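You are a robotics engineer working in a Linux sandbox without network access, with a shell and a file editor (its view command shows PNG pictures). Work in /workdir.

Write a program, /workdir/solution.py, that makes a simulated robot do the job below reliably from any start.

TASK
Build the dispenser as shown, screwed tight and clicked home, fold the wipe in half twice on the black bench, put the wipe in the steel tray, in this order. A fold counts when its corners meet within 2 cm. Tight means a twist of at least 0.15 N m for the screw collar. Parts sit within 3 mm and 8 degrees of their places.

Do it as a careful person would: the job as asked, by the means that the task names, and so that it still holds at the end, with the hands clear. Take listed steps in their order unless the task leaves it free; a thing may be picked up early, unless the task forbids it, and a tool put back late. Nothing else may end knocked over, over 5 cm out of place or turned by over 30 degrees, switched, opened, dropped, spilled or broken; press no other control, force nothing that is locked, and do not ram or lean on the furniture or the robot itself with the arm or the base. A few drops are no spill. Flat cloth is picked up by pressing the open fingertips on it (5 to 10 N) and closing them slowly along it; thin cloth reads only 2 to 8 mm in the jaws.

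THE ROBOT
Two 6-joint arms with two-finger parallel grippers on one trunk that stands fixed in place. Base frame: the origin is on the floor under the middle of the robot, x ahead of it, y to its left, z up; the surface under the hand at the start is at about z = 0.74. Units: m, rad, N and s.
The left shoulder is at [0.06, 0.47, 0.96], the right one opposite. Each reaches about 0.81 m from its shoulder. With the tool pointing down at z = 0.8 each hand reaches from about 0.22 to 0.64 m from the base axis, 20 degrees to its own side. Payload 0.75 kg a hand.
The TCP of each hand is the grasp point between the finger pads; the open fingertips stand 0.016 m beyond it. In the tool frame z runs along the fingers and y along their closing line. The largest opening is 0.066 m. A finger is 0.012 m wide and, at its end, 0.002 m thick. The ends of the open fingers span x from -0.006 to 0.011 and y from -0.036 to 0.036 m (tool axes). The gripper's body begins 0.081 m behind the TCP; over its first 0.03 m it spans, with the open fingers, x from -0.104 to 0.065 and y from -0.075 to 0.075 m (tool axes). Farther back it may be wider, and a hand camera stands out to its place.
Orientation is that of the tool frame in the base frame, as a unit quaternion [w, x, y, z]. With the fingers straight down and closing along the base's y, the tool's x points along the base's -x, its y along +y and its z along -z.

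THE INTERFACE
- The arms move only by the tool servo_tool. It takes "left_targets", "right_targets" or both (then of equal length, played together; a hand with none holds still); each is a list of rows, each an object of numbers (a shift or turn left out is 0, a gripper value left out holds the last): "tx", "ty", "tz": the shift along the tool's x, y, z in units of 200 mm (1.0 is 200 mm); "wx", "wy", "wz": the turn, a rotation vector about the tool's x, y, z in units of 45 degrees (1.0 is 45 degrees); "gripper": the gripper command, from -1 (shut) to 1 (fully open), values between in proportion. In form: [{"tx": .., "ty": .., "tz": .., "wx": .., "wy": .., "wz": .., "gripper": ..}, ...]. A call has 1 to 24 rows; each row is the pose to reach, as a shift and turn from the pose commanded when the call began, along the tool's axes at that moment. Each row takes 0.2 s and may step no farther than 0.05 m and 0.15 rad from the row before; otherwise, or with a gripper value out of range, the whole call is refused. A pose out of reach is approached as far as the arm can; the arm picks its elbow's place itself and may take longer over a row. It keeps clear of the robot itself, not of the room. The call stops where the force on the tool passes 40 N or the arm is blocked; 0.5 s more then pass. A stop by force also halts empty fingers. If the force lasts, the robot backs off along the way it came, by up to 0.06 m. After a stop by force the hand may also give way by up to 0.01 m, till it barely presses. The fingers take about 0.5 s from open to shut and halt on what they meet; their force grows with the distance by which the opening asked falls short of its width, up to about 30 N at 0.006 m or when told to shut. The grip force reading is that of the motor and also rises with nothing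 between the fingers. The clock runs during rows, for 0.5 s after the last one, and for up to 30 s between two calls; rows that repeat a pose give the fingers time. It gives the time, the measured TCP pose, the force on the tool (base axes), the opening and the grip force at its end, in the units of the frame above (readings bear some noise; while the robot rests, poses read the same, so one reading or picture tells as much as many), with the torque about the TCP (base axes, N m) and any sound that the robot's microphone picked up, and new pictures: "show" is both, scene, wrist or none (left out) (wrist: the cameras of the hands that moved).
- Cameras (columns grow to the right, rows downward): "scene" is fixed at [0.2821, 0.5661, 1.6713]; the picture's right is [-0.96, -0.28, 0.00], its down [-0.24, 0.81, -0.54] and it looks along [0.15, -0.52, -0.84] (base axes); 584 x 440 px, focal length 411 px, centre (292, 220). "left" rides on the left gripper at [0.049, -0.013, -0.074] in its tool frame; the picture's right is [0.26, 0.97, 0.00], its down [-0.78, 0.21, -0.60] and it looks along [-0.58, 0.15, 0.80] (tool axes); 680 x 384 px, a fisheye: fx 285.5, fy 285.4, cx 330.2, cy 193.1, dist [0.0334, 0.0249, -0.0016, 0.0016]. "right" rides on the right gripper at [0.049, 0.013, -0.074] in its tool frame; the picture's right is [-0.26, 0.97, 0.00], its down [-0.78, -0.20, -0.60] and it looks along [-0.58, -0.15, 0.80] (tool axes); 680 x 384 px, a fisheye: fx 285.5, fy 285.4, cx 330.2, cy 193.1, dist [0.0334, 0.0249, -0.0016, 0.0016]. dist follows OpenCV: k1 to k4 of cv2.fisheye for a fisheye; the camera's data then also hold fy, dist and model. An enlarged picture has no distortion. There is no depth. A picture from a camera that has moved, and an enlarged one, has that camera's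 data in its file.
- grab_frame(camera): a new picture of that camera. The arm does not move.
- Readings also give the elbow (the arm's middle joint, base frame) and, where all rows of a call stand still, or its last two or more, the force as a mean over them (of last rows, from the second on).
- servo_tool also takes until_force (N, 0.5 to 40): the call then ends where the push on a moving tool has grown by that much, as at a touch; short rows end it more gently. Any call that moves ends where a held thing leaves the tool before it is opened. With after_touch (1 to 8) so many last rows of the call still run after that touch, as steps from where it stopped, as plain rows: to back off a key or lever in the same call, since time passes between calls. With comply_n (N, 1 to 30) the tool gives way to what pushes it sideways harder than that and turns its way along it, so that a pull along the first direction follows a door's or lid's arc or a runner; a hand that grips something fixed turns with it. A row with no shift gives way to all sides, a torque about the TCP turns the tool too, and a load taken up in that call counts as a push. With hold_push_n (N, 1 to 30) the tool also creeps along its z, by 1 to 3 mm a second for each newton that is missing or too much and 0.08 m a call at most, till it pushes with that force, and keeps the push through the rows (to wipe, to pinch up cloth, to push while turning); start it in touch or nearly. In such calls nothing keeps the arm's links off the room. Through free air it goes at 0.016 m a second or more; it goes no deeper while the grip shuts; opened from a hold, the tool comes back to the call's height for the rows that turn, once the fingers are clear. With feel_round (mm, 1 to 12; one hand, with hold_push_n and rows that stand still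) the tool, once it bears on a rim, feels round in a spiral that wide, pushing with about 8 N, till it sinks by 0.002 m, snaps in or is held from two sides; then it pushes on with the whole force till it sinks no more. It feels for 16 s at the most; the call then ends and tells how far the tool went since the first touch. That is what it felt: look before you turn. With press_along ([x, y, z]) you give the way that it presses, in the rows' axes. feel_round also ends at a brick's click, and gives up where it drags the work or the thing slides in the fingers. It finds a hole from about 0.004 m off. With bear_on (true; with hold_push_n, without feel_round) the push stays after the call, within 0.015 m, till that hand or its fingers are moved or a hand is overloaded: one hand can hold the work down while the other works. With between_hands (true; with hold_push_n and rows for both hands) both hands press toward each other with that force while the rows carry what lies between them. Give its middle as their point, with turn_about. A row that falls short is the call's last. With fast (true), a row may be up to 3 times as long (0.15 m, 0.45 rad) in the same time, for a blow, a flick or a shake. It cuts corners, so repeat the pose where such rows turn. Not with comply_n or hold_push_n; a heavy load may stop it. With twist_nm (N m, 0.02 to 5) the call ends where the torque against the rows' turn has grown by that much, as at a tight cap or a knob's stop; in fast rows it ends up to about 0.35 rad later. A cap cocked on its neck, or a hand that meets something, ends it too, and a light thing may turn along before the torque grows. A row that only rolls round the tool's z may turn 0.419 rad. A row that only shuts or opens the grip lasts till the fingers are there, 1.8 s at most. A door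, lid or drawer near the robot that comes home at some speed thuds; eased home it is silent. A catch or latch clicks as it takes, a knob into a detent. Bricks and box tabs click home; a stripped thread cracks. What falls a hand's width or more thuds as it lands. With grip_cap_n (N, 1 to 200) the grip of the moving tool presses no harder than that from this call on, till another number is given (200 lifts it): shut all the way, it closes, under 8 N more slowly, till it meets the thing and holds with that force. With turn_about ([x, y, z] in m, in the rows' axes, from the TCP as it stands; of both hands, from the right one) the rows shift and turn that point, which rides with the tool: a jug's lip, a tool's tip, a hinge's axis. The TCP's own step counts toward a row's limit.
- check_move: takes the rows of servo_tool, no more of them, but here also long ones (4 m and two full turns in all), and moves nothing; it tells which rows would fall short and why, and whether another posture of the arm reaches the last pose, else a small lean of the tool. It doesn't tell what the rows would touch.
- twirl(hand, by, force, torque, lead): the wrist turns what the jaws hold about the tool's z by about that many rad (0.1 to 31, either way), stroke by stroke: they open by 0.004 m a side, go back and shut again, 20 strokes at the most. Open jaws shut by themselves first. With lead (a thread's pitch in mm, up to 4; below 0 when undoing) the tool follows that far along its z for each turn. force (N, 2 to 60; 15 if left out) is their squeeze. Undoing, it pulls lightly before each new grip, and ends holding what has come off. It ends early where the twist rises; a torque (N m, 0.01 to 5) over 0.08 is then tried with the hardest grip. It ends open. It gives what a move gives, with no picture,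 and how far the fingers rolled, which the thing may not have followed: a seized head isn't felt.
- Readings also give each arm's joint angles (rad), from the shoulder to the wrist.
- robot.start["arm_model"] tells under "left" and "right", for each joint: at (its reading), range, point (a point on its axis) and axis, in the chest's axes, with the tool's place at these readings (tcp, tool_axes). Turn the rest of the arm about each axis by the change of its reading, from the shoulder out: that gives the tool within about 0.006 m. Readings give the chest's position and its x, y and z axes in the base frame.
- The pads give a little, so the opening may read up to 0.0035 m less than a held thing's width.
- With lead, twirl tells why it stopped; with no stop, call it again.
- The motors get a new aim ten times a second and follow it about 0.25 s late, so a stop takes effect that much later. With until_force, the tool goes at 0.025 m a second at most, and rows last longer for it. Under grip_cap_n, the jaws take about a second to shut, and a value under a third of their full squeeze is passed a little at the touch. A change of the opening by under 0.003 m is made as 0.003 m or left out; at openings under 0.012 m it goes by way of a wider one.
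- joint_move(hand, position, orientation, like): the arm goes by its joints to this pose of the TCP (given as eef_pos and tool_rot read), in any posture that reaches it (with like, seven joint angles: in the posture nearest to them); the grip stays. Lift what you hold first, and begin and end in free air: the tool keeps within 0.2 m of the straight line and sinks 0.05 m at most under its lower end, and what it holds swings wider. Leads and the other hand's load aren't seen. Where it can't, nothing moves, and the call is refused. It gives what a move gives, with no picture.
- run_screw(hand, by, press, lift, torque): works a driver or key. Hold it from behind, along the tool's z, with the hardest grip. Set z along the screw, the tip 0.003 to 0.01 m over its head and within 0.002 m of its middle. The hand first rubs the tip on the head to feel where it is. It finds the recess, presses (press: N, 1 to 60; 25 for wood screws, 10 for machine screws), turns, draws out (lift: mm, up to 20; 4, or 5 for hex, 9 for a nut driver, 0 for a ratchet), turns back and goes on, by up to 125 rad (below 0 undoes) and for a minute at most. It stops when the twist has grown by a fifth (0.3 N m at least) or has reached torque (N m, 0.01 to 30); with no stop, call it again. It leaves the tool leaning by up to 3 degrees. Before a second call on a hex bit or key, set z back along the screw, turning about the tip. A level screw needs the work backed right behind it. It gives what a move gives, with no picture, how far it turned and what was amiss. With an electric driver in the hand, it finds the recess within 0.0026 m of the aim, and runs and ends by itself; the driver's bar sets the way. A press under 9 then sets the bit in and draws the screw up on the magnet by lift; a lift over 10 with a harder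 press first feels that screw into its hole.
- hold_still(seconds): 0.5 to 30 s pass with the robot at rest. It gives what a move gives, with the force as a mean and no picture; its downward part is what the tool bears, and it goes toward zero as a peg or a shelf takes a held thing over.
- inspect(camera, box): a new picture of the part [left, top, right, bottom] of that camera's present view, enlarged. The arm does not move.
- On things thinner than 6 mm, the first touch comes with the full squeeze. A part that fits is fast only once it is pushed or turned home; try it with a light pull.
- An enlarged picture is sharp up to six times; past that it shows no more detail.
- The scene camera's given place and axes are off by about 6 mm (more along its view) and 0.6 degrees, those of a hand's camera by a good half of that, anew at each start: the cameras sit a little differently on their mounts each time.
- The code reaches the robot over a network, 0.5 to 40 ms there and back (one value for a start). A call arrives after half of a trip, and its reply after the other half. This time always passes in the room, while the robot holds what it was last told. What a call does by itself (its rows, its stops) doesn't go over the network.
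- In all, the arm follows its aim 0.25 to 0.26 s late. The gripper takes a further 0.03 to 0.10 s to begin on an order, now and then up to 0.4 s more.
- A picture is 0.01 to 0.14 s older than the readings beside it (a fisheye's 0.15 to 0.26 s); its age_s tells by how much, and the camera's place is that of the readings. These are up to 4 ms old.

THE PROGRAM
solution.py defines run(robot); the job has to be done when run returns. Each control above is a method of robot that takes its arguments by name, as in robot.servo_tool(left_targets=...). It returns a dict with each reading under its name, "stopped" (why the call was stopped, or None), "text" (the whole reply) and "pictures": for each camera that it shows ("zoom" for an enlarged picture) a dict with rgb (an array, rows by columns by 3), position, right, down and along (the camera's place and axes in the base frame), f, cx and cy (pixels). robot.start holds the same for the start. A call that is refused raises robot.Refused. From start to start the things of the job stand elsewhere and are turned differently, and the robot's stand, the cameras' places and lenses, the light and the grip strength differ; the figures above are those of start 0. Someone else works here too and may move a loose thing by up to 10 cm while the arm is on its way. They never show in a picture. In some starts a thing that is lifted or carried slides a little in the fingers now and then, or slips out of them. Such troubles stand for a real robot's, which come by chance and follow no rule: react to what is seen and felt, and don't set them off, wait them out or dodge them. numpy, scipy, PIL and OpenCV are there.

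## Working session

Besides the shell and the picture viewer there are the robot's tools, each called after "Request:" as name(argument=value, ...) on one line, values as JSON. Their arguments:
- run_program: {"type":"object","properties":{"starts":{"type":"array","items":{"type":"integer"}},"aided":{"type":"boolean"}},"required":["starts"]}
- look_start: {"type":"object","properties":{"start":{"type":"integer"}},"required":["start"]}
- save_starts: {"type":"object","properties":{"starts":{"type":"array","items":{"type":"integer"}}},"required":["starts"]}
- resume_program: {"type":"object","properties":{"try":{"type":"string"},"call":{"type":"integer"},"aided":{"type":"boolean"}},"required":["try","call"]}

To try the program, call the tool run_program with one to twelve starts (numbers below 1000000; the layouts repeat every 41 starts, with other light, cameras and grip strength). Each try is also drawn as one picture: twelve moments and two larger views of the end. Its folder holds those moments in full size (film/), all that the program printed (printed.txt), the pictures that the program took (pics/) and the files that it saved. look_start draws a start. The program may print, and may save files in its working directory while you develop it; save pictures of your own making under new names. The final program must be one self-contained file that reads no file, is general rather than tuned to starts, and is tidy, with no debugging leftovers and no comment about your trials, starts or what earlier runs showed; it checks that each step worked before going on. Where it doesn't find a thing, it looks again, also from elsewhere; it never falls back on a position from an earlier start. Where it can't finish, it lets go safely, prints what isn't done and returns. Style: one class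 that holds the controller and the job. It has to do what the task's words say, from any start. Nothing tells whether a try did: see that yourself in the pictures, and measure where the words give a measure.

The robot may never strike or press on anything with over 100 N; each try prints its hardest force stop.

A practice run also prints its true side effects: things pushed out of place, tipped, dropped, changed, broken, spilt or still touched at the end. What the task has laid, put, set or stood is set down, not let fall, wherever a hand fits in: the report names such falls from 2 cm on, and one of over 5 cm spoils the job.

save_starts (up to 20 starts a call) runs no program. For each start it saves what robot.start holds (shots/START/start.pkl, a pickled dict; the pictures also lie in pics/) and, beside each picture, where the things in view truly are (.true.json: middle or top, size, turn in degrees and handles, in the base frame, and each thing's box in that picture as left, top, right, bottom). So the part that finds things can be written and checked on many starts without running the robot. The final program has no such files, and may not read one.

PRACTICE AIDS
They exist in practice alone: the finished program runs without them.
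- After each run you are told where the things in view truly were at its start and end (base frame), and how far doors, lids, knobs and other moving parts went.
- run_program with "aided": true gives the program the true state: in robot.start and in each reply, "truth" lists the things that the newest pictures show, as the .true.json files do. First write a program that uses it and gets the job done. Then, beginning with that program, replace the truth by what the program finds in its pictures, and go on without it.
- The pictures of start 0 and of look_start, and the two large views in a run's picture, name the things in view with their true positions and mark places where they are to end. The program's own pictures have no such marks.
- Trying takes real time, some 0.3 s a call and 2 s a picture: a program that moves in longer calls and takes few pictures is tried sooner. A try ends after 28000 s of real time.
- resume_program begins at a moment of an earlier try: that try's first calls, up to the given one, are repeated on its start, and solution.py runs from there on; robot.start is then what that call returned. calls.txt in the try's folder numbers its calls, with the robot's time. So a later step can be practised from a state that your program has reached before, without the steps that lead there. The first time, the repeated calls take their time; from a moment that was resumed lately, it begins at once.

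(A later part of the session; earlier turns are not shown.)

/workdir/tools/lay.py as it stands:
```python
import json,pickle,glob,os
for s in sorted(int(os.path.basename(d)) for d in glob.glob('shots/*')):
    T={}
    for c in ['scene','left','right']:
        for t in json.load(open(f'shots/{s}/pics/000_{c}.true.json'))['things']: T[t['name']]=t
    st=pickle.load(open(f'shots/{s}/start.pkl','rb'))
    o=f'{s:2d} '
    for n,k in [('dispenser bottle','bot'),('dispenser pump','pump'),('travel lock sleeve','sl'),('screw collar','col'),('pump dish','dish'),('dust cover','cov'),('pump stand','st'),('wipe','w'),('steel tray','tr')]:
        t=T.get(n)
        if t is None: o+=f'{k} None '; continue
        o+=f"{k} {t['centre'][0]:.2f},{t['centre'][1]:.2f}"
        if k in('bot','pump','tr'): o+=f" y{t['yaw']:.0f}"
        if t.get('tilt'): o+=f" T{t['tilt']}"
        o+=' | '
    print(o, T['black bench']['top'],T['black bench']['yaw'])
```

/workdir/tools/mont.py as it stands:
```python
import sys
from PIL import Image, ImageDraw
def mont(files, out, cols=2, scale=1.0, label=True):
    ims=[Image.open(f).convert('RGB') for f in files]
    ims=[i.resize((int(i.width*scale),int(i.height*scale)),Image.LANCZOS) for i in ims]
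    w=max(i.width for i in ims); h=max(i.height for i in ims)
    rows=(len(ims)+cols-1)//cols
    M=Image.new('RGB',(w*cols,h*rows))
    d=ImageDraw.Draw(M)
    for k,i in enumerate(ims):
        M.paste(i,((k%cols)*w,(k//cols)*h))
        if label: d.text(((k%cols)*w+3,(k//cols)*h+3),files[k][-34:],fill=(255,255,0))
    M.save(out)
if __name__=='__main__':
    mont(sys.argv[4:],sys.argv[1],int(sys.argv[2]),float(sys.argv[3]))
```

View /workdir/tmp/a.png

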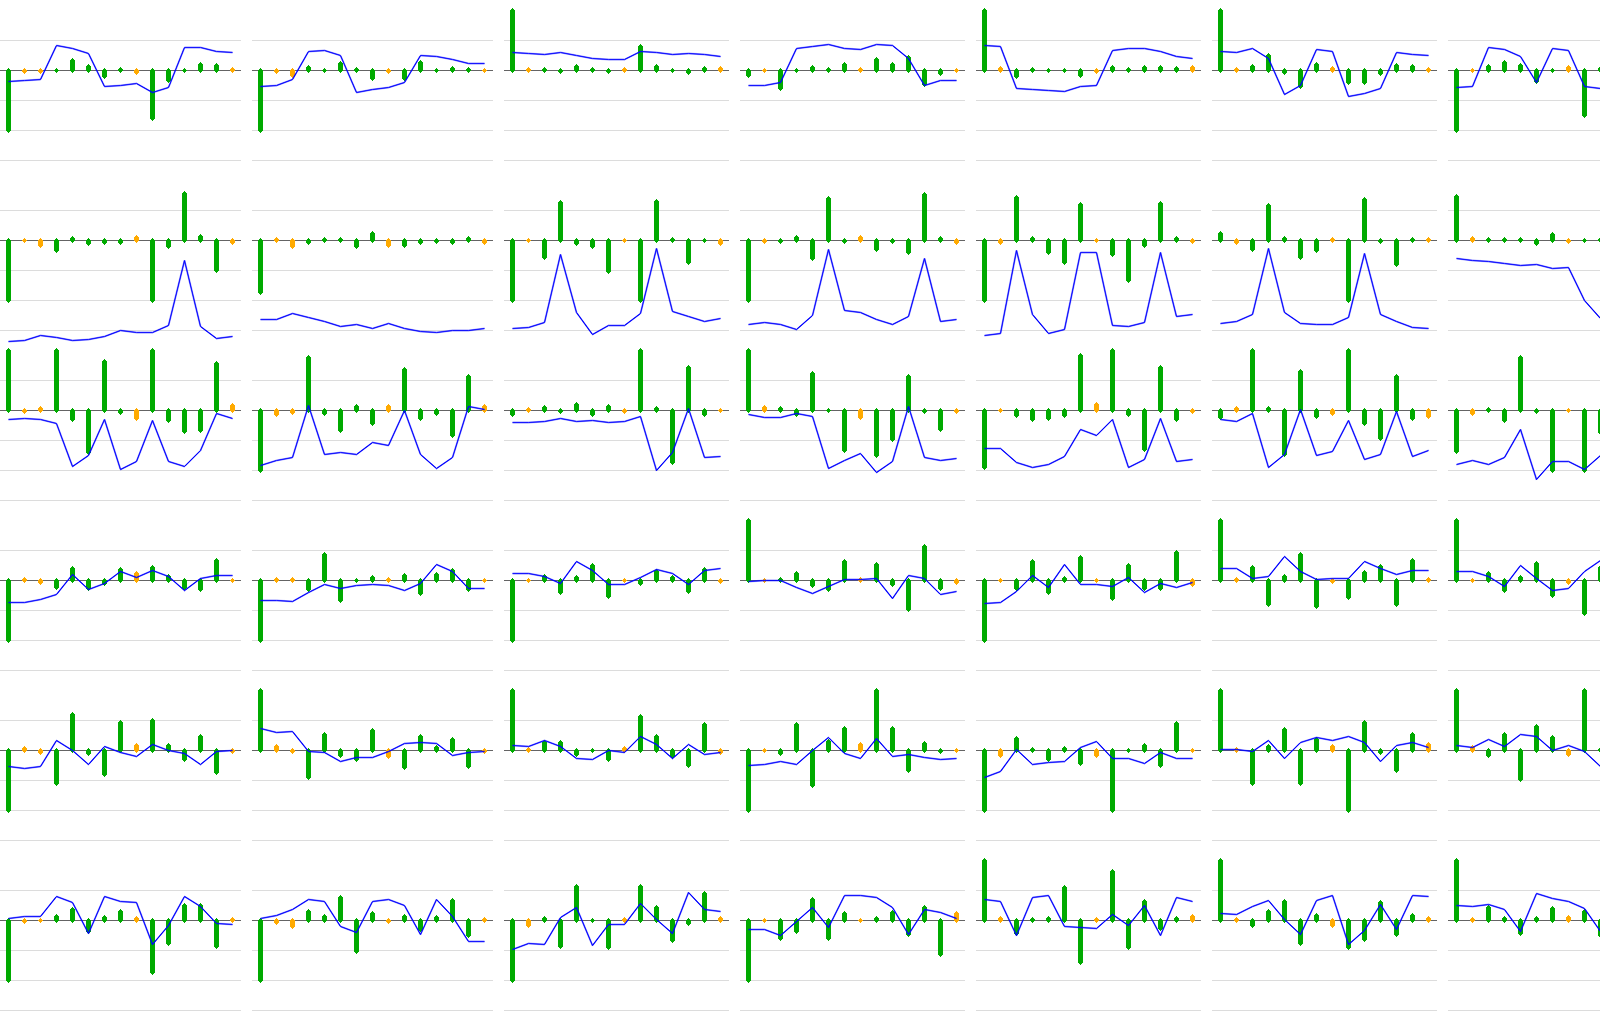

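```bash
cd /workdir
mkdir -p dev; cat > src/00_head.py <<'EOF'
"""Build the alcohol dispenser, fold the wipe twice and lay it in the steel tray.

Poses are 4 x 4 matrices in the base frame; units are m, rad and N.
"""
from types import SimpleNamespace as Record

import cv2
import numpy as np
from scipy import ndimage
from scipy.spatial.transform import Rotation

X, Y, Z = np.eye(3)
BENCH = 0.74                # height of the bench top
FINGERTIP = 0.016           # how far the fingertips stand beyond the TCP
OPENING = 0.066             # largest opening of the jaws
ROW_KEYS = ('tx', 'ty', 'tz', 'wx', 'wy', 'wz')


def unit(v):
    v = np.asarray(v, float)
    return v / np.maximum(np.linalg.norm(v, axis=-1, keepdims=True), 1e-12)


def norm(v):
    return np.linalg.norm(v, axis=-1)


def wrap(angle, period=2 * np.pi):
    return (angle + period / 2) % period - period / 2


def heading(angle):
    return np.array([np.cos(angle), np.sin(angle), 0.0])


def azimuth(v):
    return np.arctan2(v[1], v[0])


def turn(vector):
    """Rotation matrix of a rotation vector."""
    return cv2.Rodrigues(np.asarray(vector, float))[0]


def turn_vector(matrix):
    return Rotation.from_matrix(matrix).as_rotvec()


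def pose(position=(0, 0, 0), rotation=np.eye(3)):
    T = np.eye(4)
    T[:3, :3], T[:3, 3] = rotation, position
    return T


def inverse(T):
    return pose(-T[:3, :3].T @ T[:3, 3], T[:3, :3].T)


def apply(T, points):
    return np.asarray(points) @ T[:3, :3].T + T[:3, 3]


def shifted(T, shift):
    return pose(T[:3, 3] + shift, T[:3, :3])


def turned(T, vector, centre=None):
    """The pose turned by a rotation vector (base axes) about a point, by default its own origin."""
    centre = T[:3, 3] if centre is None else centre
    R = turn(vector)
    return pose(centre + R @ (T[:3, 3] - centre), R @ T[:3, :3])


def swing(a, b):
    """Shortest rotation vector that takes direction a to direction b."""
    axis = np.cross(a, b)
    return unit(axis) * np.arctan2(norm(axis), np.dot(a, b))


def downward(yaw, lean=0.0, toward=0.0):
    """Tool axes with the fingers down, turned by yaw, the fingers then leant toward an azimuth."""
    return turn(np.cross(heading(toward), Z) * lean) @ turn(Z * yaw) @ np.diag([-1.0, 1.0, -1.0])
EOF
cat > src/20_arm.py <<'EOF'
    # ------------------------------------------------------------------ kinematics

    def describe_arm(self, name):
        """Geometry, friction estimate and calibration of one arm."""
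        start = self.robot.start
        model = start['arm_model'][name]
        used = [0, 1, 3, 4, 5, 6]
        at = np.array(model['at'])[used]
        axes = np.array(model['axis'])[used]
        _, shoulder, elbow, _, wrist, _ = np.array(model['point'])[used]
        upper, fore, hand = elbow - shoulder, wrist - elbow, np.array(model['tcp']) - wrist
        arm = Record(
            name=name, shoulder=shoulder + start['chest position'], lengths=norm([upper, fore, hand]),
            crook=np.arctan2(upper[:2] @ unit((wrist - shoulder)[:2]), upper[2]) - at[1],
            signs=np.sign([axes[0, 2], 1, 1, axes[3] @ fore, 1, axes[5] @ hand]),
            limits=np.array(model['range'])[used],
            sag=np.array([0, -0.009, -0.004, 0, 0, 0]),                     # middle of each joint's dead band
            play=np.array([0.0065, 0.012, 0.009, 0.003, 0.0025, 0.0055]),   # half of its width
            unsure=np.zeros(6, bool),                                       # joints whose command isn't known
            errors=np.zeros(len(ARM_ERRORS)), held=None, rested=True)
        self.note_readings(arm, start)
        arm.command = arm.q + arm.sag
        arm.mount = inverse(self.forward(arm, arm.q)) @ self.given_pose(start['pictures'][name])
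        return arm

    @staticmethod
    def forward(arm, q):
        """Tool pose at these joint angles."""
        upper, fore, hand = arm.lengths
        a, b = q[1] + arm.crook, q[1] + q[2]
        waist = turn(Z * q[0])
        R = waist @ turn(Y * b) @ turn(Z * q[3]) @ turn(Y * q[4]) @ turn(Z * q[5])
        wrist = waist @ [upper * np.sin(a) + fore * np.sin(b), 0, upper * np.cos(a) + fore * np.cos(b)]
        return pose(arm.shoulder + wrist + hand * R[:, 2], R)

    @staticmethod
    def backward(arm, T):
        """Joint angles (elbow up, wrist bent down) for a tool pose; the arm is stretched if it is too far."""
        upper, fore, hand = arm.lengths
        wrist = T[:3, 3] - hand * T[:3, 2] - arm.shoulder
        reach = min(norm(wrist), upper + fore - 1e-6)
        zenith = np.arctan2(norm(wrist[:2]), wrist[2])
        a = zenith - np.arccos((upper ** 2 + reach ** 2 - fore ** 2) / (2 * upper * reach))
        b = zenith + np.arccos((fore ** 2 + reach ** 2 - upper ** 2) / (2 * fore * reach))
        W = (turn(Z * azimuth(wrist)) @ turn(Y * b)).T @ T[:3, :3]
        return np.array([azimuth(wrist), a - arm.crook, b - a + arm.crook, np.arctan2(W[1, 2], W[0, 2]),
                         np.arccos(np.clip(W[2, 2], -1, 1)), np.arctan2(W[2, 1], -W[2, 0])])

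    def tool(self, arm, q=None, errors=None):
        """Where the tool truly is at these (or the present) joint readings."""
        q = arm.q if q is None else q
        errors = arm.errors if errors is None else errors
        return shifted(self.forward(arm, q + errors[:6]), errors[6:9])

    def joints(self, arm, T):
        """The joint readings at which the tool truly has this pose."""
        return self.backward(arm, shifted(T, -arm.errors[6:9])) - arm.errors[:6]

    def strain(self, arm, T):
        """How awkward a pose is for the arm: 0 is easy, 1 or more is not to be used."""
        q = self.joints(arm, T)
        bend = q[2] - arm.crook
        room = np.minimum(q - arm.limits[:, 0], arm.limits[:, 1] - q)
        room[2] = 1.0
        return max(0.0, (0.75 - bend) / 0.45, (bend - 2.2) / 0.35, (0.75 - q[4]) / 0.45, (0.4 - room.min()) / 0.33)

    # ------------------------------------------------------------------ motion

    def note_readings(self, arm, reply):
        w, x, y, z = reply[arm.name + '_tool_rot']
        arm.q = self.backward(arm, pose(reply[arm.name + '_eef_pos'], Rotation.from_quat([x, y, z, w]).as_matrix()))
        arm.width = reply[arm.name + '_grip_width']
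        arm.force = np.array(reply.get(arm.name + '_mean force', reply[arm.name + '_contact_force']))
        arm.torque = np.array(reply[arm.name + '_ft_torque'])

    def call(self, control, **arguments):
        """Use one of the robot's controls and note what it reads afterwards."""
        reply = getattr(self.robot, control)(**arguments)
        for arm in self.arms:
            self.note_readings(arm, reply)
        return reply

    def drive(self, moves, free=True, relax=False, **options):
        """Play joint paths of equal length, given as (arm, joint rows, openings or None).

        Each joint is aimed past its target by its dead band. In free air what is left over teaches the band;
        with relax the aim ends in the middle of the band, where the joint doesn't creep.
        """
        plans = []
        for arm, path, openings in moves:
            way = np.vstack([arm.q, path])
            index = np.arange(1, len(way))
            ahead = way[np.minimum(index + 2, len(path))] - way[np.maximum(index - 3, 0)]
            push = np.clip(ahead / 0.0015, -1, 1) ** 3
            aims = way[1:] + arm.sag + arm.play * push
            if relax:
                aims = np.vstack([aims, aims[-1], way[-1] + arm.sag])
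            plans.append((arm, aims, openings, way[-1], push[-1]))
        for first in range(0, len(plans[0][1]), 24):
            targets = {}
            for arm, aims, openings, _, _ in plans:
                origin = inverse(self.forward(arm, arm.command))
                rows = targets[arm.name + '_targets'] = []
                for i, aim in enumerate(aims[first:first + 24], first):
                    step = origin @ self.forward(arm, aim)
                    values = np.r_[step[:3, 3] / 0.2, turn_vector(step[:3, :3]) / (np.pi / 4)]
                    rows.append(dict(zip(ROW_KEYS, values.tolist())))
                    if openings is not None:
                        rows[-1]['gripper'] = self.grip_value(np.take(openings, i, mode='clip'))
            reply = self.call('servo_tool', **targets, **options)
            for arm, aims, _, _, _ in plans:
                arm.command, arm.rested = aims[first:first + 24][-1].copy(), relax
            if reply['stopped']:
                break
        for arm, _, _, goal, push in plans:
            if reply['stopped'] or 'hold_push_n' in options:
                self.forget_command(arm)
            elif free:
                self.learn_friction(arm, goal - arm.q, push)
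        return reply

    @staticmethod
    def grip_value(opening):
        return float(np.clip(2 * opening / OPENING - 1, -1, 1))

    @staticmethod
    def forget_command(arm):
        """The robot has changed its own aim: take it to be where the arm stands."""
        arm.command = arm.q + arm.sag
        arm.unsure[:] = True

    @staticmethod
    def learn_friction(arm, miss, push):
        moved = np.abs(push) > 0.9
        lost = moved & arm.unsure
        arm.command[lost] -= np.clip(miss[lost], -0.08, 0.08)
        arm.unsure[moved] = False
        miss = np.clip(miss, -0.015, 0.015) * (moved & ~lost)
        arm.sag += 0.5 * miss
        arm.play = np.clip(arm.play + 0.12 * miss * push, 0.001, 0.02)

    def line(self, arm, goal, start=None, speed=0.04, rows=None):
        """Joint rows along the straight line to a pose, easing off at the end; speed is the longest step."""
        start = self.tool(arm) if start is None else start
        shift, rotation = goal[:3, 3] - start[:3, 3], turn_vector(goal[:3, :3] @ start[:3, :3].T)
        steps = self.eased(rows or max(norm(shift) / min(speed, 0.034), norm(rotation) / 0.105))
        return np.array([self.joints(arm, turned(shifted(start, shift * s), rotation * s)) for s in steps])

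    @staticmethod
    def eased(length):
        """Fractions of a way that is so many full steps long, with short first and last steps."""
        steps = np.r_[0.6, np.ones(max(0, int(np.ceil(length - 1.4)))), 0.6, 0.2]
        return np.cumsum(steps) / steps.sum()

    def move(self, arm, goal, opening=None, speed=0.04, **options):
        return self.drive([(arm, self.line(arm, goal, speed=speed), opening)], **options)

    def settle(self, arm, goal, tolerance=0.0005, height=0.0015, point=(0, 0, 0), tries=6):
        """Bring a point of the tool to its place; the last millimetre is made by the smooth wrist joints."""
        for attempt in range(tries + 1):
            now = self.tool(arm)
            miss = apply(goal, point) - apply(now, point)
            tilt = norm(turn_vector(goal[:3, :3] @ now[:3, :3].T))
            if attempt == tries or (norm(miss[:2]) < tolerance and abs(miss[2]) < height and tilt < 0.02):
                return miss
            nudges = np.eye(6)[3:5]
            effect = np.array([apply(self.tool(arm, arm.q + n * 1e-3), point) - apply(now, point) for n in nudges]).T * 1e3
            amount = np.linalg.solve(effect[:2].T @ effect[:2] + 1e-4 * np.eye(2), effect[:2].T @ miss[:2])
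            rest = miss - effect @ amount
            if norm(miss[:2]) < 0.0016 and norm(rest[:2]) < tolerance / 2 and abs(rest[2]) < height and tilt < 0.016:
                self.drive([(arm, [arm.q + amount @ nudges], None)], relax=True)
            else:
                self.move(arm, goal, speed=0.015, relax=True)

    def jaws(self, arm, opening, **options):
        """Open or shut the jaws where the hand stands."""
        rows = [{'gripper': self.grip_value(opening)}] * 2
        return self.call('servo_tool', **{arm.name + '_targets': rows}, **options)
EOF
cat > src/10_class.py <<'EOF'


# What may be wrong with an arm's readings, as standard deviations: joint zeros, place of the shoulder,
# place and turn of the camera on the hand.
ARM_ERRORS = np.array([0.012, 0.008, 0.008, 0.04, 0.04, 0.045] + [0.007] * 3 + [0.004] * 3 + [0.006] * 3)


class DispenserJob:
    """The controller and the job."""

    def __init__(self, robot):
        self.robot = robot
        self.left, self.right = self.arms = [self.describe_arm(name) for name in ('left', 'right')]

    @staticmethod
    def given_pose(picture):
        axes = np.array([picture['right'], picture['down'], picture['along']]).T
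        return pose(picture['position'], Rotation.from_matrix(axes).as_matrix())

EOF
cat > tools/build.py <<'EOF'
import sys,glob
s=''.join(open(f).read() for f in sorted(glob.glob('/workdir/src/*.py')))
open('/workdir/tools/core.py','w').write(s)
for d in sys.argv[1:]: s+='\n\n'+open(f'/workdir/dev/{d}.py').read()
open('/workdir/solution.py','w').write(s)
compile(s,'solution.py','exec')
EOF
cat > dev/cloth1.py <<'EOF'
np.set_printoptions(precision=4,suppress=True,linewidth=200)
def run(robot):
    j=DispenserJob(robot);L,R=j.arms;n=[0]
    sc=robot.start['pictures']['scene'];C=j.given_pose(sc)
    def snap(tag,c=(0.46,-0.08,0.78),size=0.25):
        d=apply(inverse(C),c);u=sc['cx']+sc['f']*d[0]/d[2];v=sc['cy']+sc['f']*d[1]/d[2];h=size/d[2]*sc['f']
        r=robot.inspect(camera='scene',box=[float(x) for x in(max(0,u-h),max(0,v-h),min(584,u+h),min(440,v+h))])
        cv2.imwrite('s%02d_%s.png'%(n[0],tag),r['pictures']['zoom']['rgb'][...,::-1]);n[0]+=1
        w=[t for t in r.get('truth',[]) if t['name']=='wipe'];print(tag,w and {k:w[0][k] for k in w[0] if k not in('name','corners')});return w and w[0]
    j.drive([(L,j.line(L,pose([0.45,0.25,0.93],downward(0)),rows=8),None),(R,j.line(R,pose([0.45,-0.25,0.93],downward(0)),rows=8),None)])
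    rng=np.random.default_rng(0)
    for i in range(8):
        g=pose([0.45,0.25,0.93]+rng.normal(0,0.012,3),downward(0));o=[]
        for k in range(5):
            m=j.settle(L,g,tries=1,tolerance=0.0003);o.append(np.round(m*1000,1))
            if norm(m[:2])<0.0003 and abs(m[2])<0.0015:break
        print(*o,'|',np.round(L.sag*1000),np.round(L.play*1000))
    w=[t for t in robot.start['truth'] if t['name']=='wipe'][0];nl,nr,fr,fl=np.array(w['own_corners'])
    def at(arm,p,yaw,lean):
        Rm=downward(yaw,lean,azimuth(p-arm.shoulder));return pose(p-Rm[:,2]*FINGERTIP,Rm)
    def pinch(arm,T):
        j.move(arm,shifted(T,Z*0.05),opening=0.05);j.move(arm,shifted(T,Z*0.012))
        r=j.move(arm,shifted(T,-Z*0.02),speed=0.004,until_force=5,free=False);print('touch',r['stopped'],r['text'][-200:],apply(j.tool(arm),Z*FINGERTIP),arm.force)
        pa=(j.tool(arm)[:3,:3].T@-Z).tolist()
        rows=[{'gripper':j.grip_value(o)} for o in np.r_[0.05,0.05,0.05,0.05,np.linspace(0.05,0,11)[1:],0,0]]
        try:r=j.call('servo_tool',**{arm.name+'_targets':rows},hold_push_n=7,press_along=pa)
        except robot.Refused as e:
            print(e);r=j.call('servo_tool',**{arm.name+'_targets':rows},hold_push_n=7)
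        j.forget_command(arm)
        print('pinch',r['stopped'],r['text'][-200:],apply(j.tool(arm),Z*FINGERTIP),arm.force,arm.width)
        j.move(arm,shifted(T,Z*0.015));print(arm.width,apply(j.tool(arm),Z*FINGERTIP))
    ex=unit(fl-nl);ey=unit(nl-nr)
    a={'left':fl-ex*0.025-ey*0.025,'right':fr-ex*0.025+ey*0.025};b={'left':nl+ex*0.025-ey*0.025,'right':nr+ex*0.025+ey*0.025}
    T0={}
    for arm in j.arms:
        p=a[arm.name];T0[arm.name]=at(arm,p,azimuth(p-arm.shoulder),0.45 if arm is L else 0.25);print(j.strain(arm,T0[arm.name]));pinch(arm,T0[arm.name])
    snap('pinched')
    for s0,s1 in((0.03,0.3),(0.3,0.6),(0.6,0.97)):
        j.drive([(arm,np.array([j.joints(arm,shifted(T0[arm.name],(b[arm.name]-a[arm.name])*(1-np.cos(np.pi*s))/2+Z*0.115*np.sin(np.pi*s))) for s in np.linspace(s0,s1,12)]),None) for arm in j.arms]);snap('arc')
    for arm in j.arms:j.jaws(arm,0.03)
    snap('open')
    j.drive([(arm,j.line(arm,shifted(j.tool(arm),Z*0.08),rows=6),None) for arm in j.arms])
    j.drive([(L,j.line(L,pose([0.4,0.55,0.93],downward(0)),rows=16),None),(R,j.line(R,pose([0.4,-0.35,0.93],downward(0)),rows=16),None)])
    w=snap('fold1',(0.4,-0.03,0.74),0.18)
    p=nl+ex*0.075-ey*0.025;q=nr+ex*0.075+ey*0.025
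    j.move(R,shifted(at(R,p,np.pi/2,0.45),Z*0.1));T=at(R,p,azimuth(p-R.shoulder),0.45);pinch(R,T);snap('pinch2')
    for s0,s1 in((0.03,0.3),(0.3,0.6),(0.6,0.97)):
        j.drive([(R,np.array([j.joints(R,shifted(T,(q-p)*(1-np.cos(np.pi*s))/2+Z*0.115*np.sin(np.pi*s))) for s in np.linspace(s0,s1,12)]),None)]);snap('arc',(0.4,-0.03,0.78),0.18)
    j.jaws(R,0.03);j.move(R,shifted(j.tool(R),Z*0.08));j.move(R,pose([0.4,-0.35,0.93],downward(0)));w=snap('fold2',(0.38,-0.1,0.74),0.12)
    p=nr+ex*0.075+ey*0.03;T=at(R,p,np.pi/2,0.0);j.move(R,shifted(T,Z*0.1));pinch(R,T);j.move(R,shifted(T,Z*0.17),speed=0.015);snap('lift',(0.38,-0.15,0.8),0.15)
    j.move(R,pose([0.46,-0.27,0.92],T[:3,:3]),speed=0.015);j.move(R,pose([0.46,-0.28,0.87],T[:3,:3]),speed=0.015);snap('over',(0.45,-0.3,0.8),0.15)
    j.move(R,pose([0.46,-0.385,0.775],T[:3,:3]),speed=0.01);snap('down',(0.45,-0.3,0.8),0.15)
    j.jaws(R,0.04);j.move(R,shifted(j.tool(R),Z*0.1));j.move(R,pose([0.3,-0.55,0.93],downward(0)));snap('end',(0.46,-0.33,0.75),0.14)
EOF
python3 tools/build.py cloth1
```

```text
(no output)
```

Request:
run_program(starts=[0], aided=true)

```text
start 0: the program ran to its end; ended at 149 s after 95 calls; force stops 0; side effects: none; picture: runs/008_start0/film.png
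truly, at the start (base frame, m): dispenser bottle middle [0.59, 0.209, 0.783], turned -68.0 degrees; dispenser pump middle [0.66, 0.358, 0.752], turned 157.0 degrees; travel lock sleeve middle [0.44, 0.381, 0.752], turned -84.0 degrees; screw collar middle [0.506, 0.38, 0.747], turned -166.0 degrees; pump dish middle [0.322, 0.244, 0.75], turned 137.0 degrees; dust cover middle [0.355, 0.378, 0.747], turned -147.0 degrees; wipe middle [0.456, -0.036, 0.74], its own corners [[0.306, 0.127, 0.741], [0.294, -0.175, 0.741], [0.597, -0.193, 0.741], [0.609, 0.11, 0.741]], 100% lying open; black bench top [0.602, 0.0, 0.74], turned -90.0 degrees; tray top [0.46, -0.335, 0.744], turned -90.0 degrees; steel tray middle [0.46, -0.335, 0.751], turned -90.0 degrees; pump stand middle [0.585, 0.39, 0.779], turned -90.0 degrees
truly, at the end (base frame, m): dispenser bottle middle [0.59, 0.209, 0.783], turned -68.0 degrees; dispenser pump middle [0.66, 0.358, 0.752], turned 157.0 degrees; travel lock sleeve middle [0.44, 0.381, 0.752], turned -84.0 degrees; screw collar middle [0.506, 0.38, 0.747], turned -166.0 degrees; pump dish middle [0.322, 0.244, 0.75], turned 137.0 degrees; dust cover middle [0.355, 0.378, 0.747], turned -147.0 degrees; wipe middle [0.355, -0.123, 0.747], its own corners [[0.399, -0.056, 0.76], [0.327, -0.159, 0.741], [0.354, -0.149, 0.743], [0.365, -0.15, 0.757]], 20% lying open; black bench top [0.602, 0.0, 0.74], turned -90.0 degrees; tray top [0.46, -0.335, 0.744], turned -90.0 degrees; pump stand middle [0.585, 0.39, 0.779], turned -90.0 degrees; steel tray middle [0.46, -0.335, 0.751], turned -90.0 degrees; plug-in silencer middle [0.55, 0.912, 0.766], turned -90.0 degrees
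4 [0.3764 0.0945 0.7434]
pinch2 {'centre': [0.343, -0.015, 0.744], 'top_z': 0.761, 'own_corners': [[0.302, 0.129, 0.741], [0.328, -0.164, 0.741], [0.351, -0.148, 0.743], [0.339, 0.128, 0.741]], 'lies_open': 0.42}
arc {'centre': [0.347, -0.029, 0.76], 'top_z': 0.83, 'own_corners': [[0.36, 0.126, 0.741], [0.328, -0.164, 0.741], [0.351, -0.148, 0.743], [0.366, 0.037, 0.774]], 'lies_open': 0.36}
arc {'centre': [0.345, -0.075, 0.776], 'top_z': 0.856, 'own_corners': [[0.399, 0.002, 0.749], [0.328, -0.164, 0.741], [0.351, -0.148, 0.743], [0.364, -0.062, 0.805]], 'lies_open': 0.22}
arc {'centre': [0.347, -0.124, 0.747], 'top_z': 0.77, 'own_corners': [[0.391, -0.055, 0.757], [0.322, -0.164, 0.741], [0.348, -0.15, 0.742], [0.358, -0.144, 0.761]], 'lies_open': 0.19}
fold2 {'centre': [0.347, -0.124, 0.747], 'top_z': 0.777, 'own_corners': [[0.39, -0.053, 0.756], [0.322, -0.164, 0.741], [0.348, -0.15, 0.743], [0.352, -0.142, 0.757]], 'lies_open': 0.2}
touch stopped in row 3 (right hand): the force on the tool changed by as much as was asked; the commanded pose now lies on the row's line, as far along as the tool got .0], [0.0, 1.0, 0.0], [0.0, 0.0, 1.0]]
stopped in row 3 (right hand): the force on the tool changed by as much as was asked; the commanded pose now lies on the row's line, as far along as the tool got [ 0.366  -0.1516  0.7484] [-2.  -2.4 -1.6]
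pinch stopped in row 11 (right hand): the held thing left the tool; the commanded pose is now the measured one n: [0.0001, 0.0, 0.9599]
chest axes: [[1.0, 0.0, 0.0001], [0.0, 1.0, 0.0], [-0.0001, 0.0, 1.0]]
stopped in row 11 (right hand): the held thing left the tool; the commanded pose is now the measured one [ 0.3693 -0.1457  0.743 ] [-3.37 -3.84  7.13] 0.014
0.0162 [ 0.3698 -0.1503  0.754 ]
lift {'centre': [0.355, -0.123, 0.747], 'top_z': 0.774, 'own_corners': [[0.399, -0.056, 0.76], [0.327, -0.159, 0.741], [0.354, -0.149, 0.743], [0.365, -0.15, 0.757]], 'lies_open': 0.2}
over {'centre': [0.355, -0.123, 0.747], 'top_z': 0.774, 'own_corners': [[0.399, -0.056, 0.76], [0.327, -0.159, 0.741], [0.354, -0.149, 0.743], [0.365, -0.15, 0.757]], 'lies_open': 0.2}
down {'centre': [0.355, -0.123, 0.747], 'top_z': 0.774, 'own_corners': [[0.399, -0.056, 0.76], [0.327, -0.159, 0.741], [0.354, -0.149, 0.743], [0.365, -0.15, 0.757]], 'lies_open': 0.2}
end {'centre': [0.355, -0.123, 0.747], 'top_z': 0.774, 'own_corners': [[0.399, -0.056, 0.76], [0.327, -0.159, 0.741], [0.354, -0.149, 0.743], [0.365, -0.15, 0.757]], 'lies_open': 0.2}
```

```bash
cd /workdir; D=$(ls -d runs/* | tail -1); grep -v '^chest\|^right_\|^left_' $D/printed.txt | head -24 | cut -c1-330; python3 tools/mont.py tmp/a.png 4 0.75 $D/s[0-9]*.png
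```

```text
[-0.9 -0.2  0.8] [ 0.6 -0.5  0.7] [-0.9  0.4  0.8] [0.5 0.3 0.9] [ 0.1 -0.6  0.8] | [  0. -15.   0.  -0.  -2.   0.] [ 7. 11.  8.  3.  2.  5.]
[ 0.6 -0.7  0.8] [ 0.7 -0.1  0.5] [-0.7  0.6  0.5] [-0.6  0.5  0.5] [ 0.1 -0.9  0.3] | [ -0. -16.   1.   0.  -3.   2.] [ 7. 11.  8.  3.  3.  5.]
[ 1.2 -0.2  0.4] [-0.5 -0.1  0.7] [-0.3 -0.2  0.6] [-0.5 -0.1  0.6] [-0.4 -0.   0.7] | [  0. -16.   1.  -3.  -2.   2.] [ 7. 11.  8.  3.  3.  5.]
[ 2.5 -0.8  0.8] [0.6 0.2 0.1] [-0.3  0.7 -0. ] [-0.3  0.6 -0.1] [ 0.  -0.3 -0.1] | [  1. -15.  -3.  -0.  -2.   2.] [ 7. 11.  7.  3.  3.  5.]
[-1.3  2.  -1. ] [ 0.2 -0.8  0.2] [ 0.4 -0.4  0.1] [ 0.3 -0.4  0. ] [-0.7  0.8 -0.3] | [  1. -16.   0.  -1.  -4.   1.] [ 6. 11.  8.  4.  4.  4.]
[ 2.4 -0.9 -1.3] [-1.6  0.1  0.7] [0.1 0.1 0.6] | [  1. -14.  -2.  -3.  -5.   1.] [ 6. 11.  8.  4.  3.  4.]
[ 2.3 -0.5  1.3] [-1.5  0.5 -0.2] [ 1.   0.1 -0.4] [-0.6  0.  -0.3] [-0.9  1.3 -0.3] | [  1. -15.  -3.  -3.  -1.  -0.] [ 6. 11.  8.  3.  2.  4.]
[2.3 0.4 0. ] [-2.3 -0.7 -0.4] [0.9 1.3 0.6] [ 0.1 -0.1  0.6] | [  2. -17.  -0.  -1.  -4.   3.] [ 5. 12.  9.  3.  3.  4.]
0.574611460716067
touch stopped in row 2 (left hand): the force on the tool changed by as much as was asked; the commanded pose now lies on the row's line, as far along as the tool got 0.0], [0.0, 1.0, 0.0], [0.0, 0.0, 1.0]]
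stopped in row 2 (left hand): the force on the tool changed by as much as was asked; the commanded pose now lies on the row's line, as far along as the tool got [0.5819 0.0867 0.75  ] [ 2.8 -1.8 -1.7]
pinch None bow: [0.203, -0.3909, 1.2189]
left joints allow a turn about the tool's z of: [2.967, -2.967]
0.0018 [0.5799 0.0893 0.7454]
0.34828377165056573
touch stopped in row 5 (right hand): the force on the tool changed by as much as was asked; the commanded pose now lies on the row's line, as far along as the tool got .0], [0.0, 1.0, 0.0], [0.0, 0.0, 1.0]]
stopped in row 5 (right hand): the force on the tool changed by as much as was asked; the commanded pose now lies on the row's line, as far along as the tool got [ 0.5731 -0.1653  0.7431] [ 0.6 -0.5 -0.8]
pinch None ow: [0.2991, -0.328, 1.0871]
right joints allow a turn about the tool's z of: [2.967, -2.967]
0.0014 [ 0.5686 -0.1677  0.7427]
pinched {'centre': [0.464, -0.039, 0.741], 'top_z': 0.754, 'own_corners': [[0.313, 0.119, 0.741], [0.311, -0.184, 0.741], [0.585, -0.181, 0.741], [0.582, 0.103, 0.741]], 'lies_open': 0.96}
arc {'centre': [0.445, -0.038, 0.771], 'top_z': 0.84, 'own_corners': [[0.313, 0.119, 0.741], [0.31, -0.184, 0.741], [0.533, -0.173, 0.814], [0.542, 0.1, 0.81]], 'lies_open': 0.77}
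arc {'centre': [0.39, -0.034, 0.784], 'top_z': 0.865, 'own_corners': [[0.312, 0.119, 0.741], [0.311, -0.184, 0.741], [0.423, -0.165, 0.839], [0.429, 0.107, 0.833]], 'lies_open': 0.41}
arc {'centre': [0.344, -0.032, 0.744], 'top_z': 0.766, 'own_corners': [[0.312, 0.119, 0.741], [0.312, -0.182, 0.741], [0.336, -0.166, 0.742], [0.342, 0.115, 0.742]], 'lies_open': 0.42}
```

View /workdir/tmp/a.png

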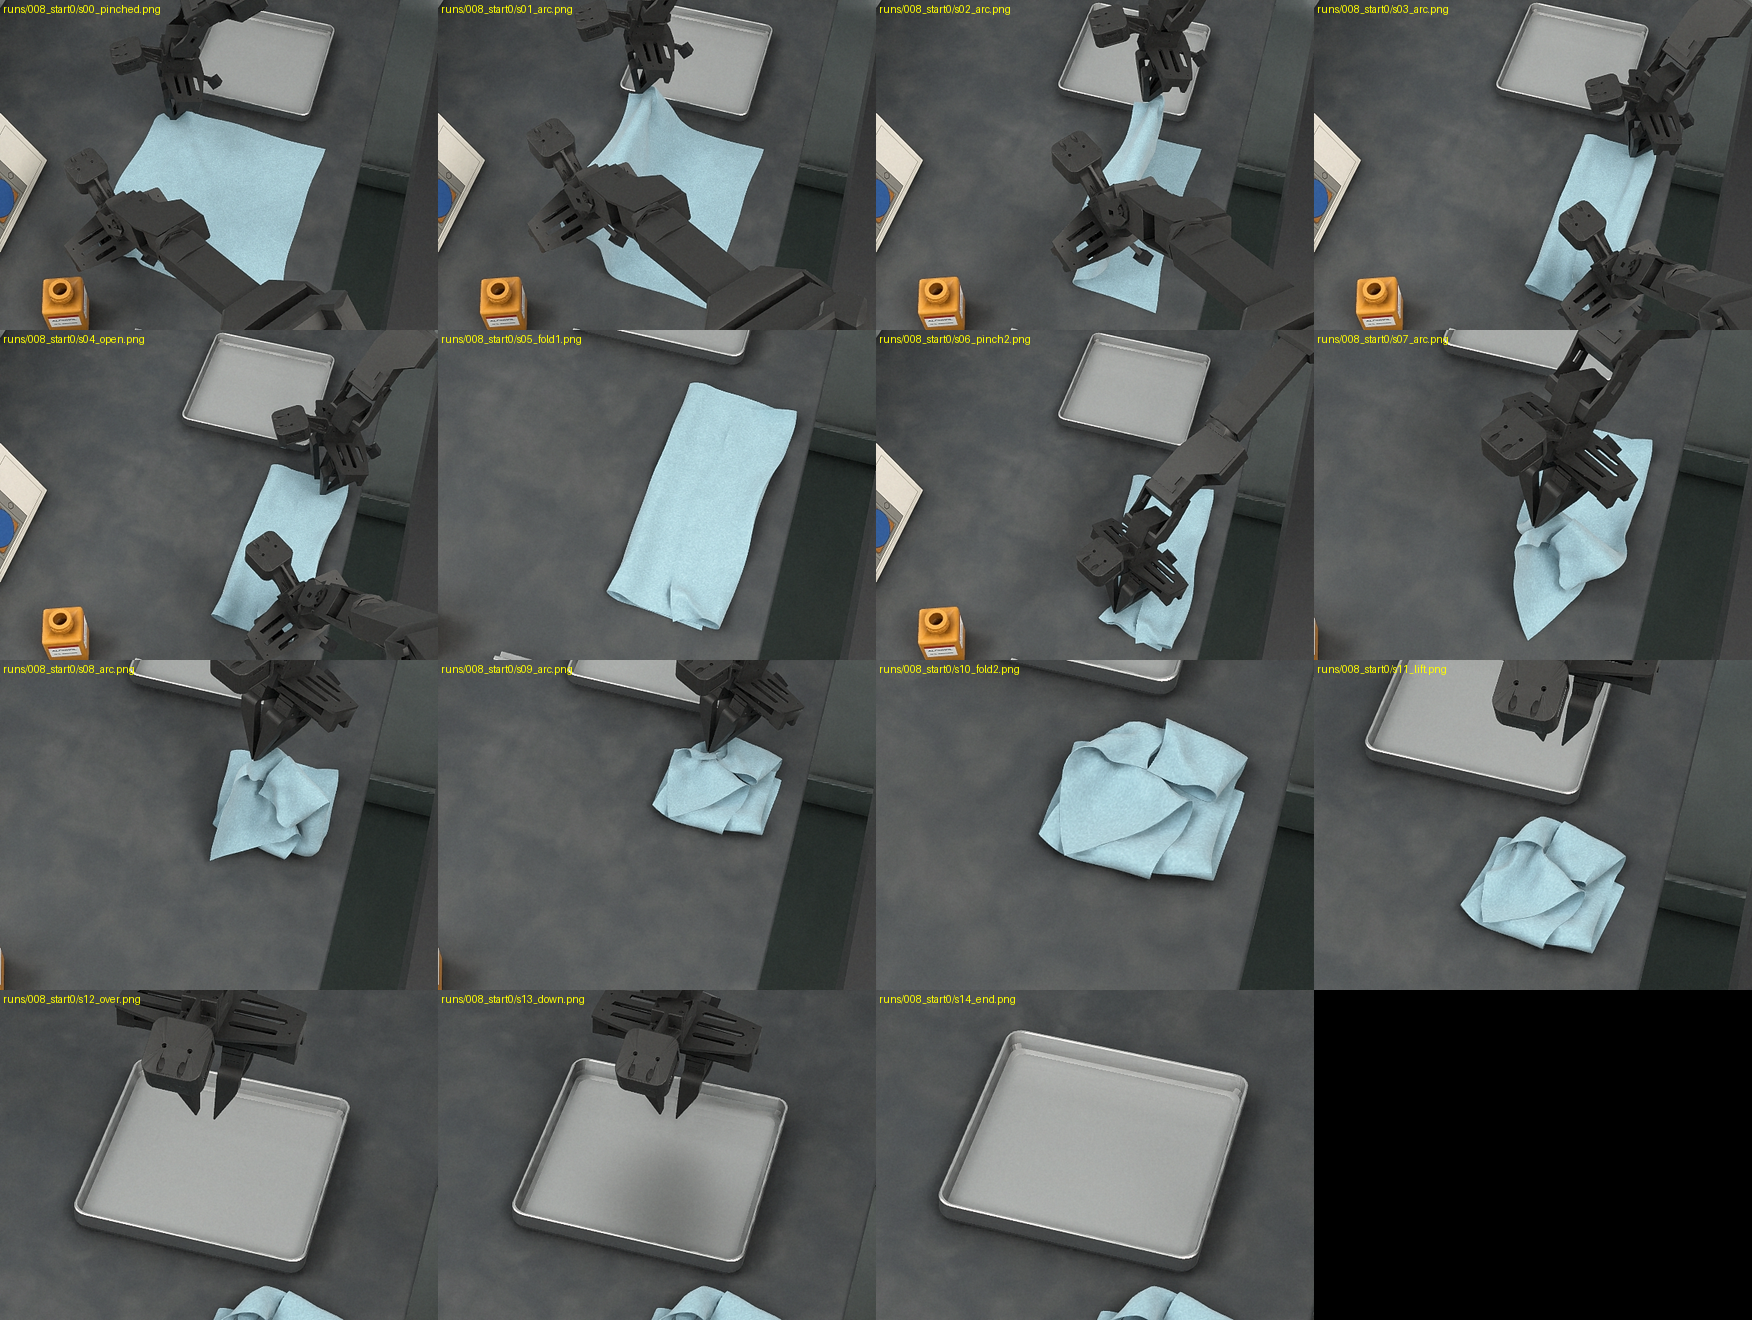

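```bash
cd /workdir
python3 - <<'EOF'
import pickle,cv2,numpy as np
S=pickle.load(open('runs/005_start0/shots.pkl','rb'))
ims=[S[i]['pic']['rgb'][...,::-1] for i in(33,32,4,2,27,13)]
cv2.imwrite('tmp/a.png',np.vstack([np.hstack(ims[i:i+3]) for i in range(0,len(ims),3)]))
EOF
```

```text
(no output)
```

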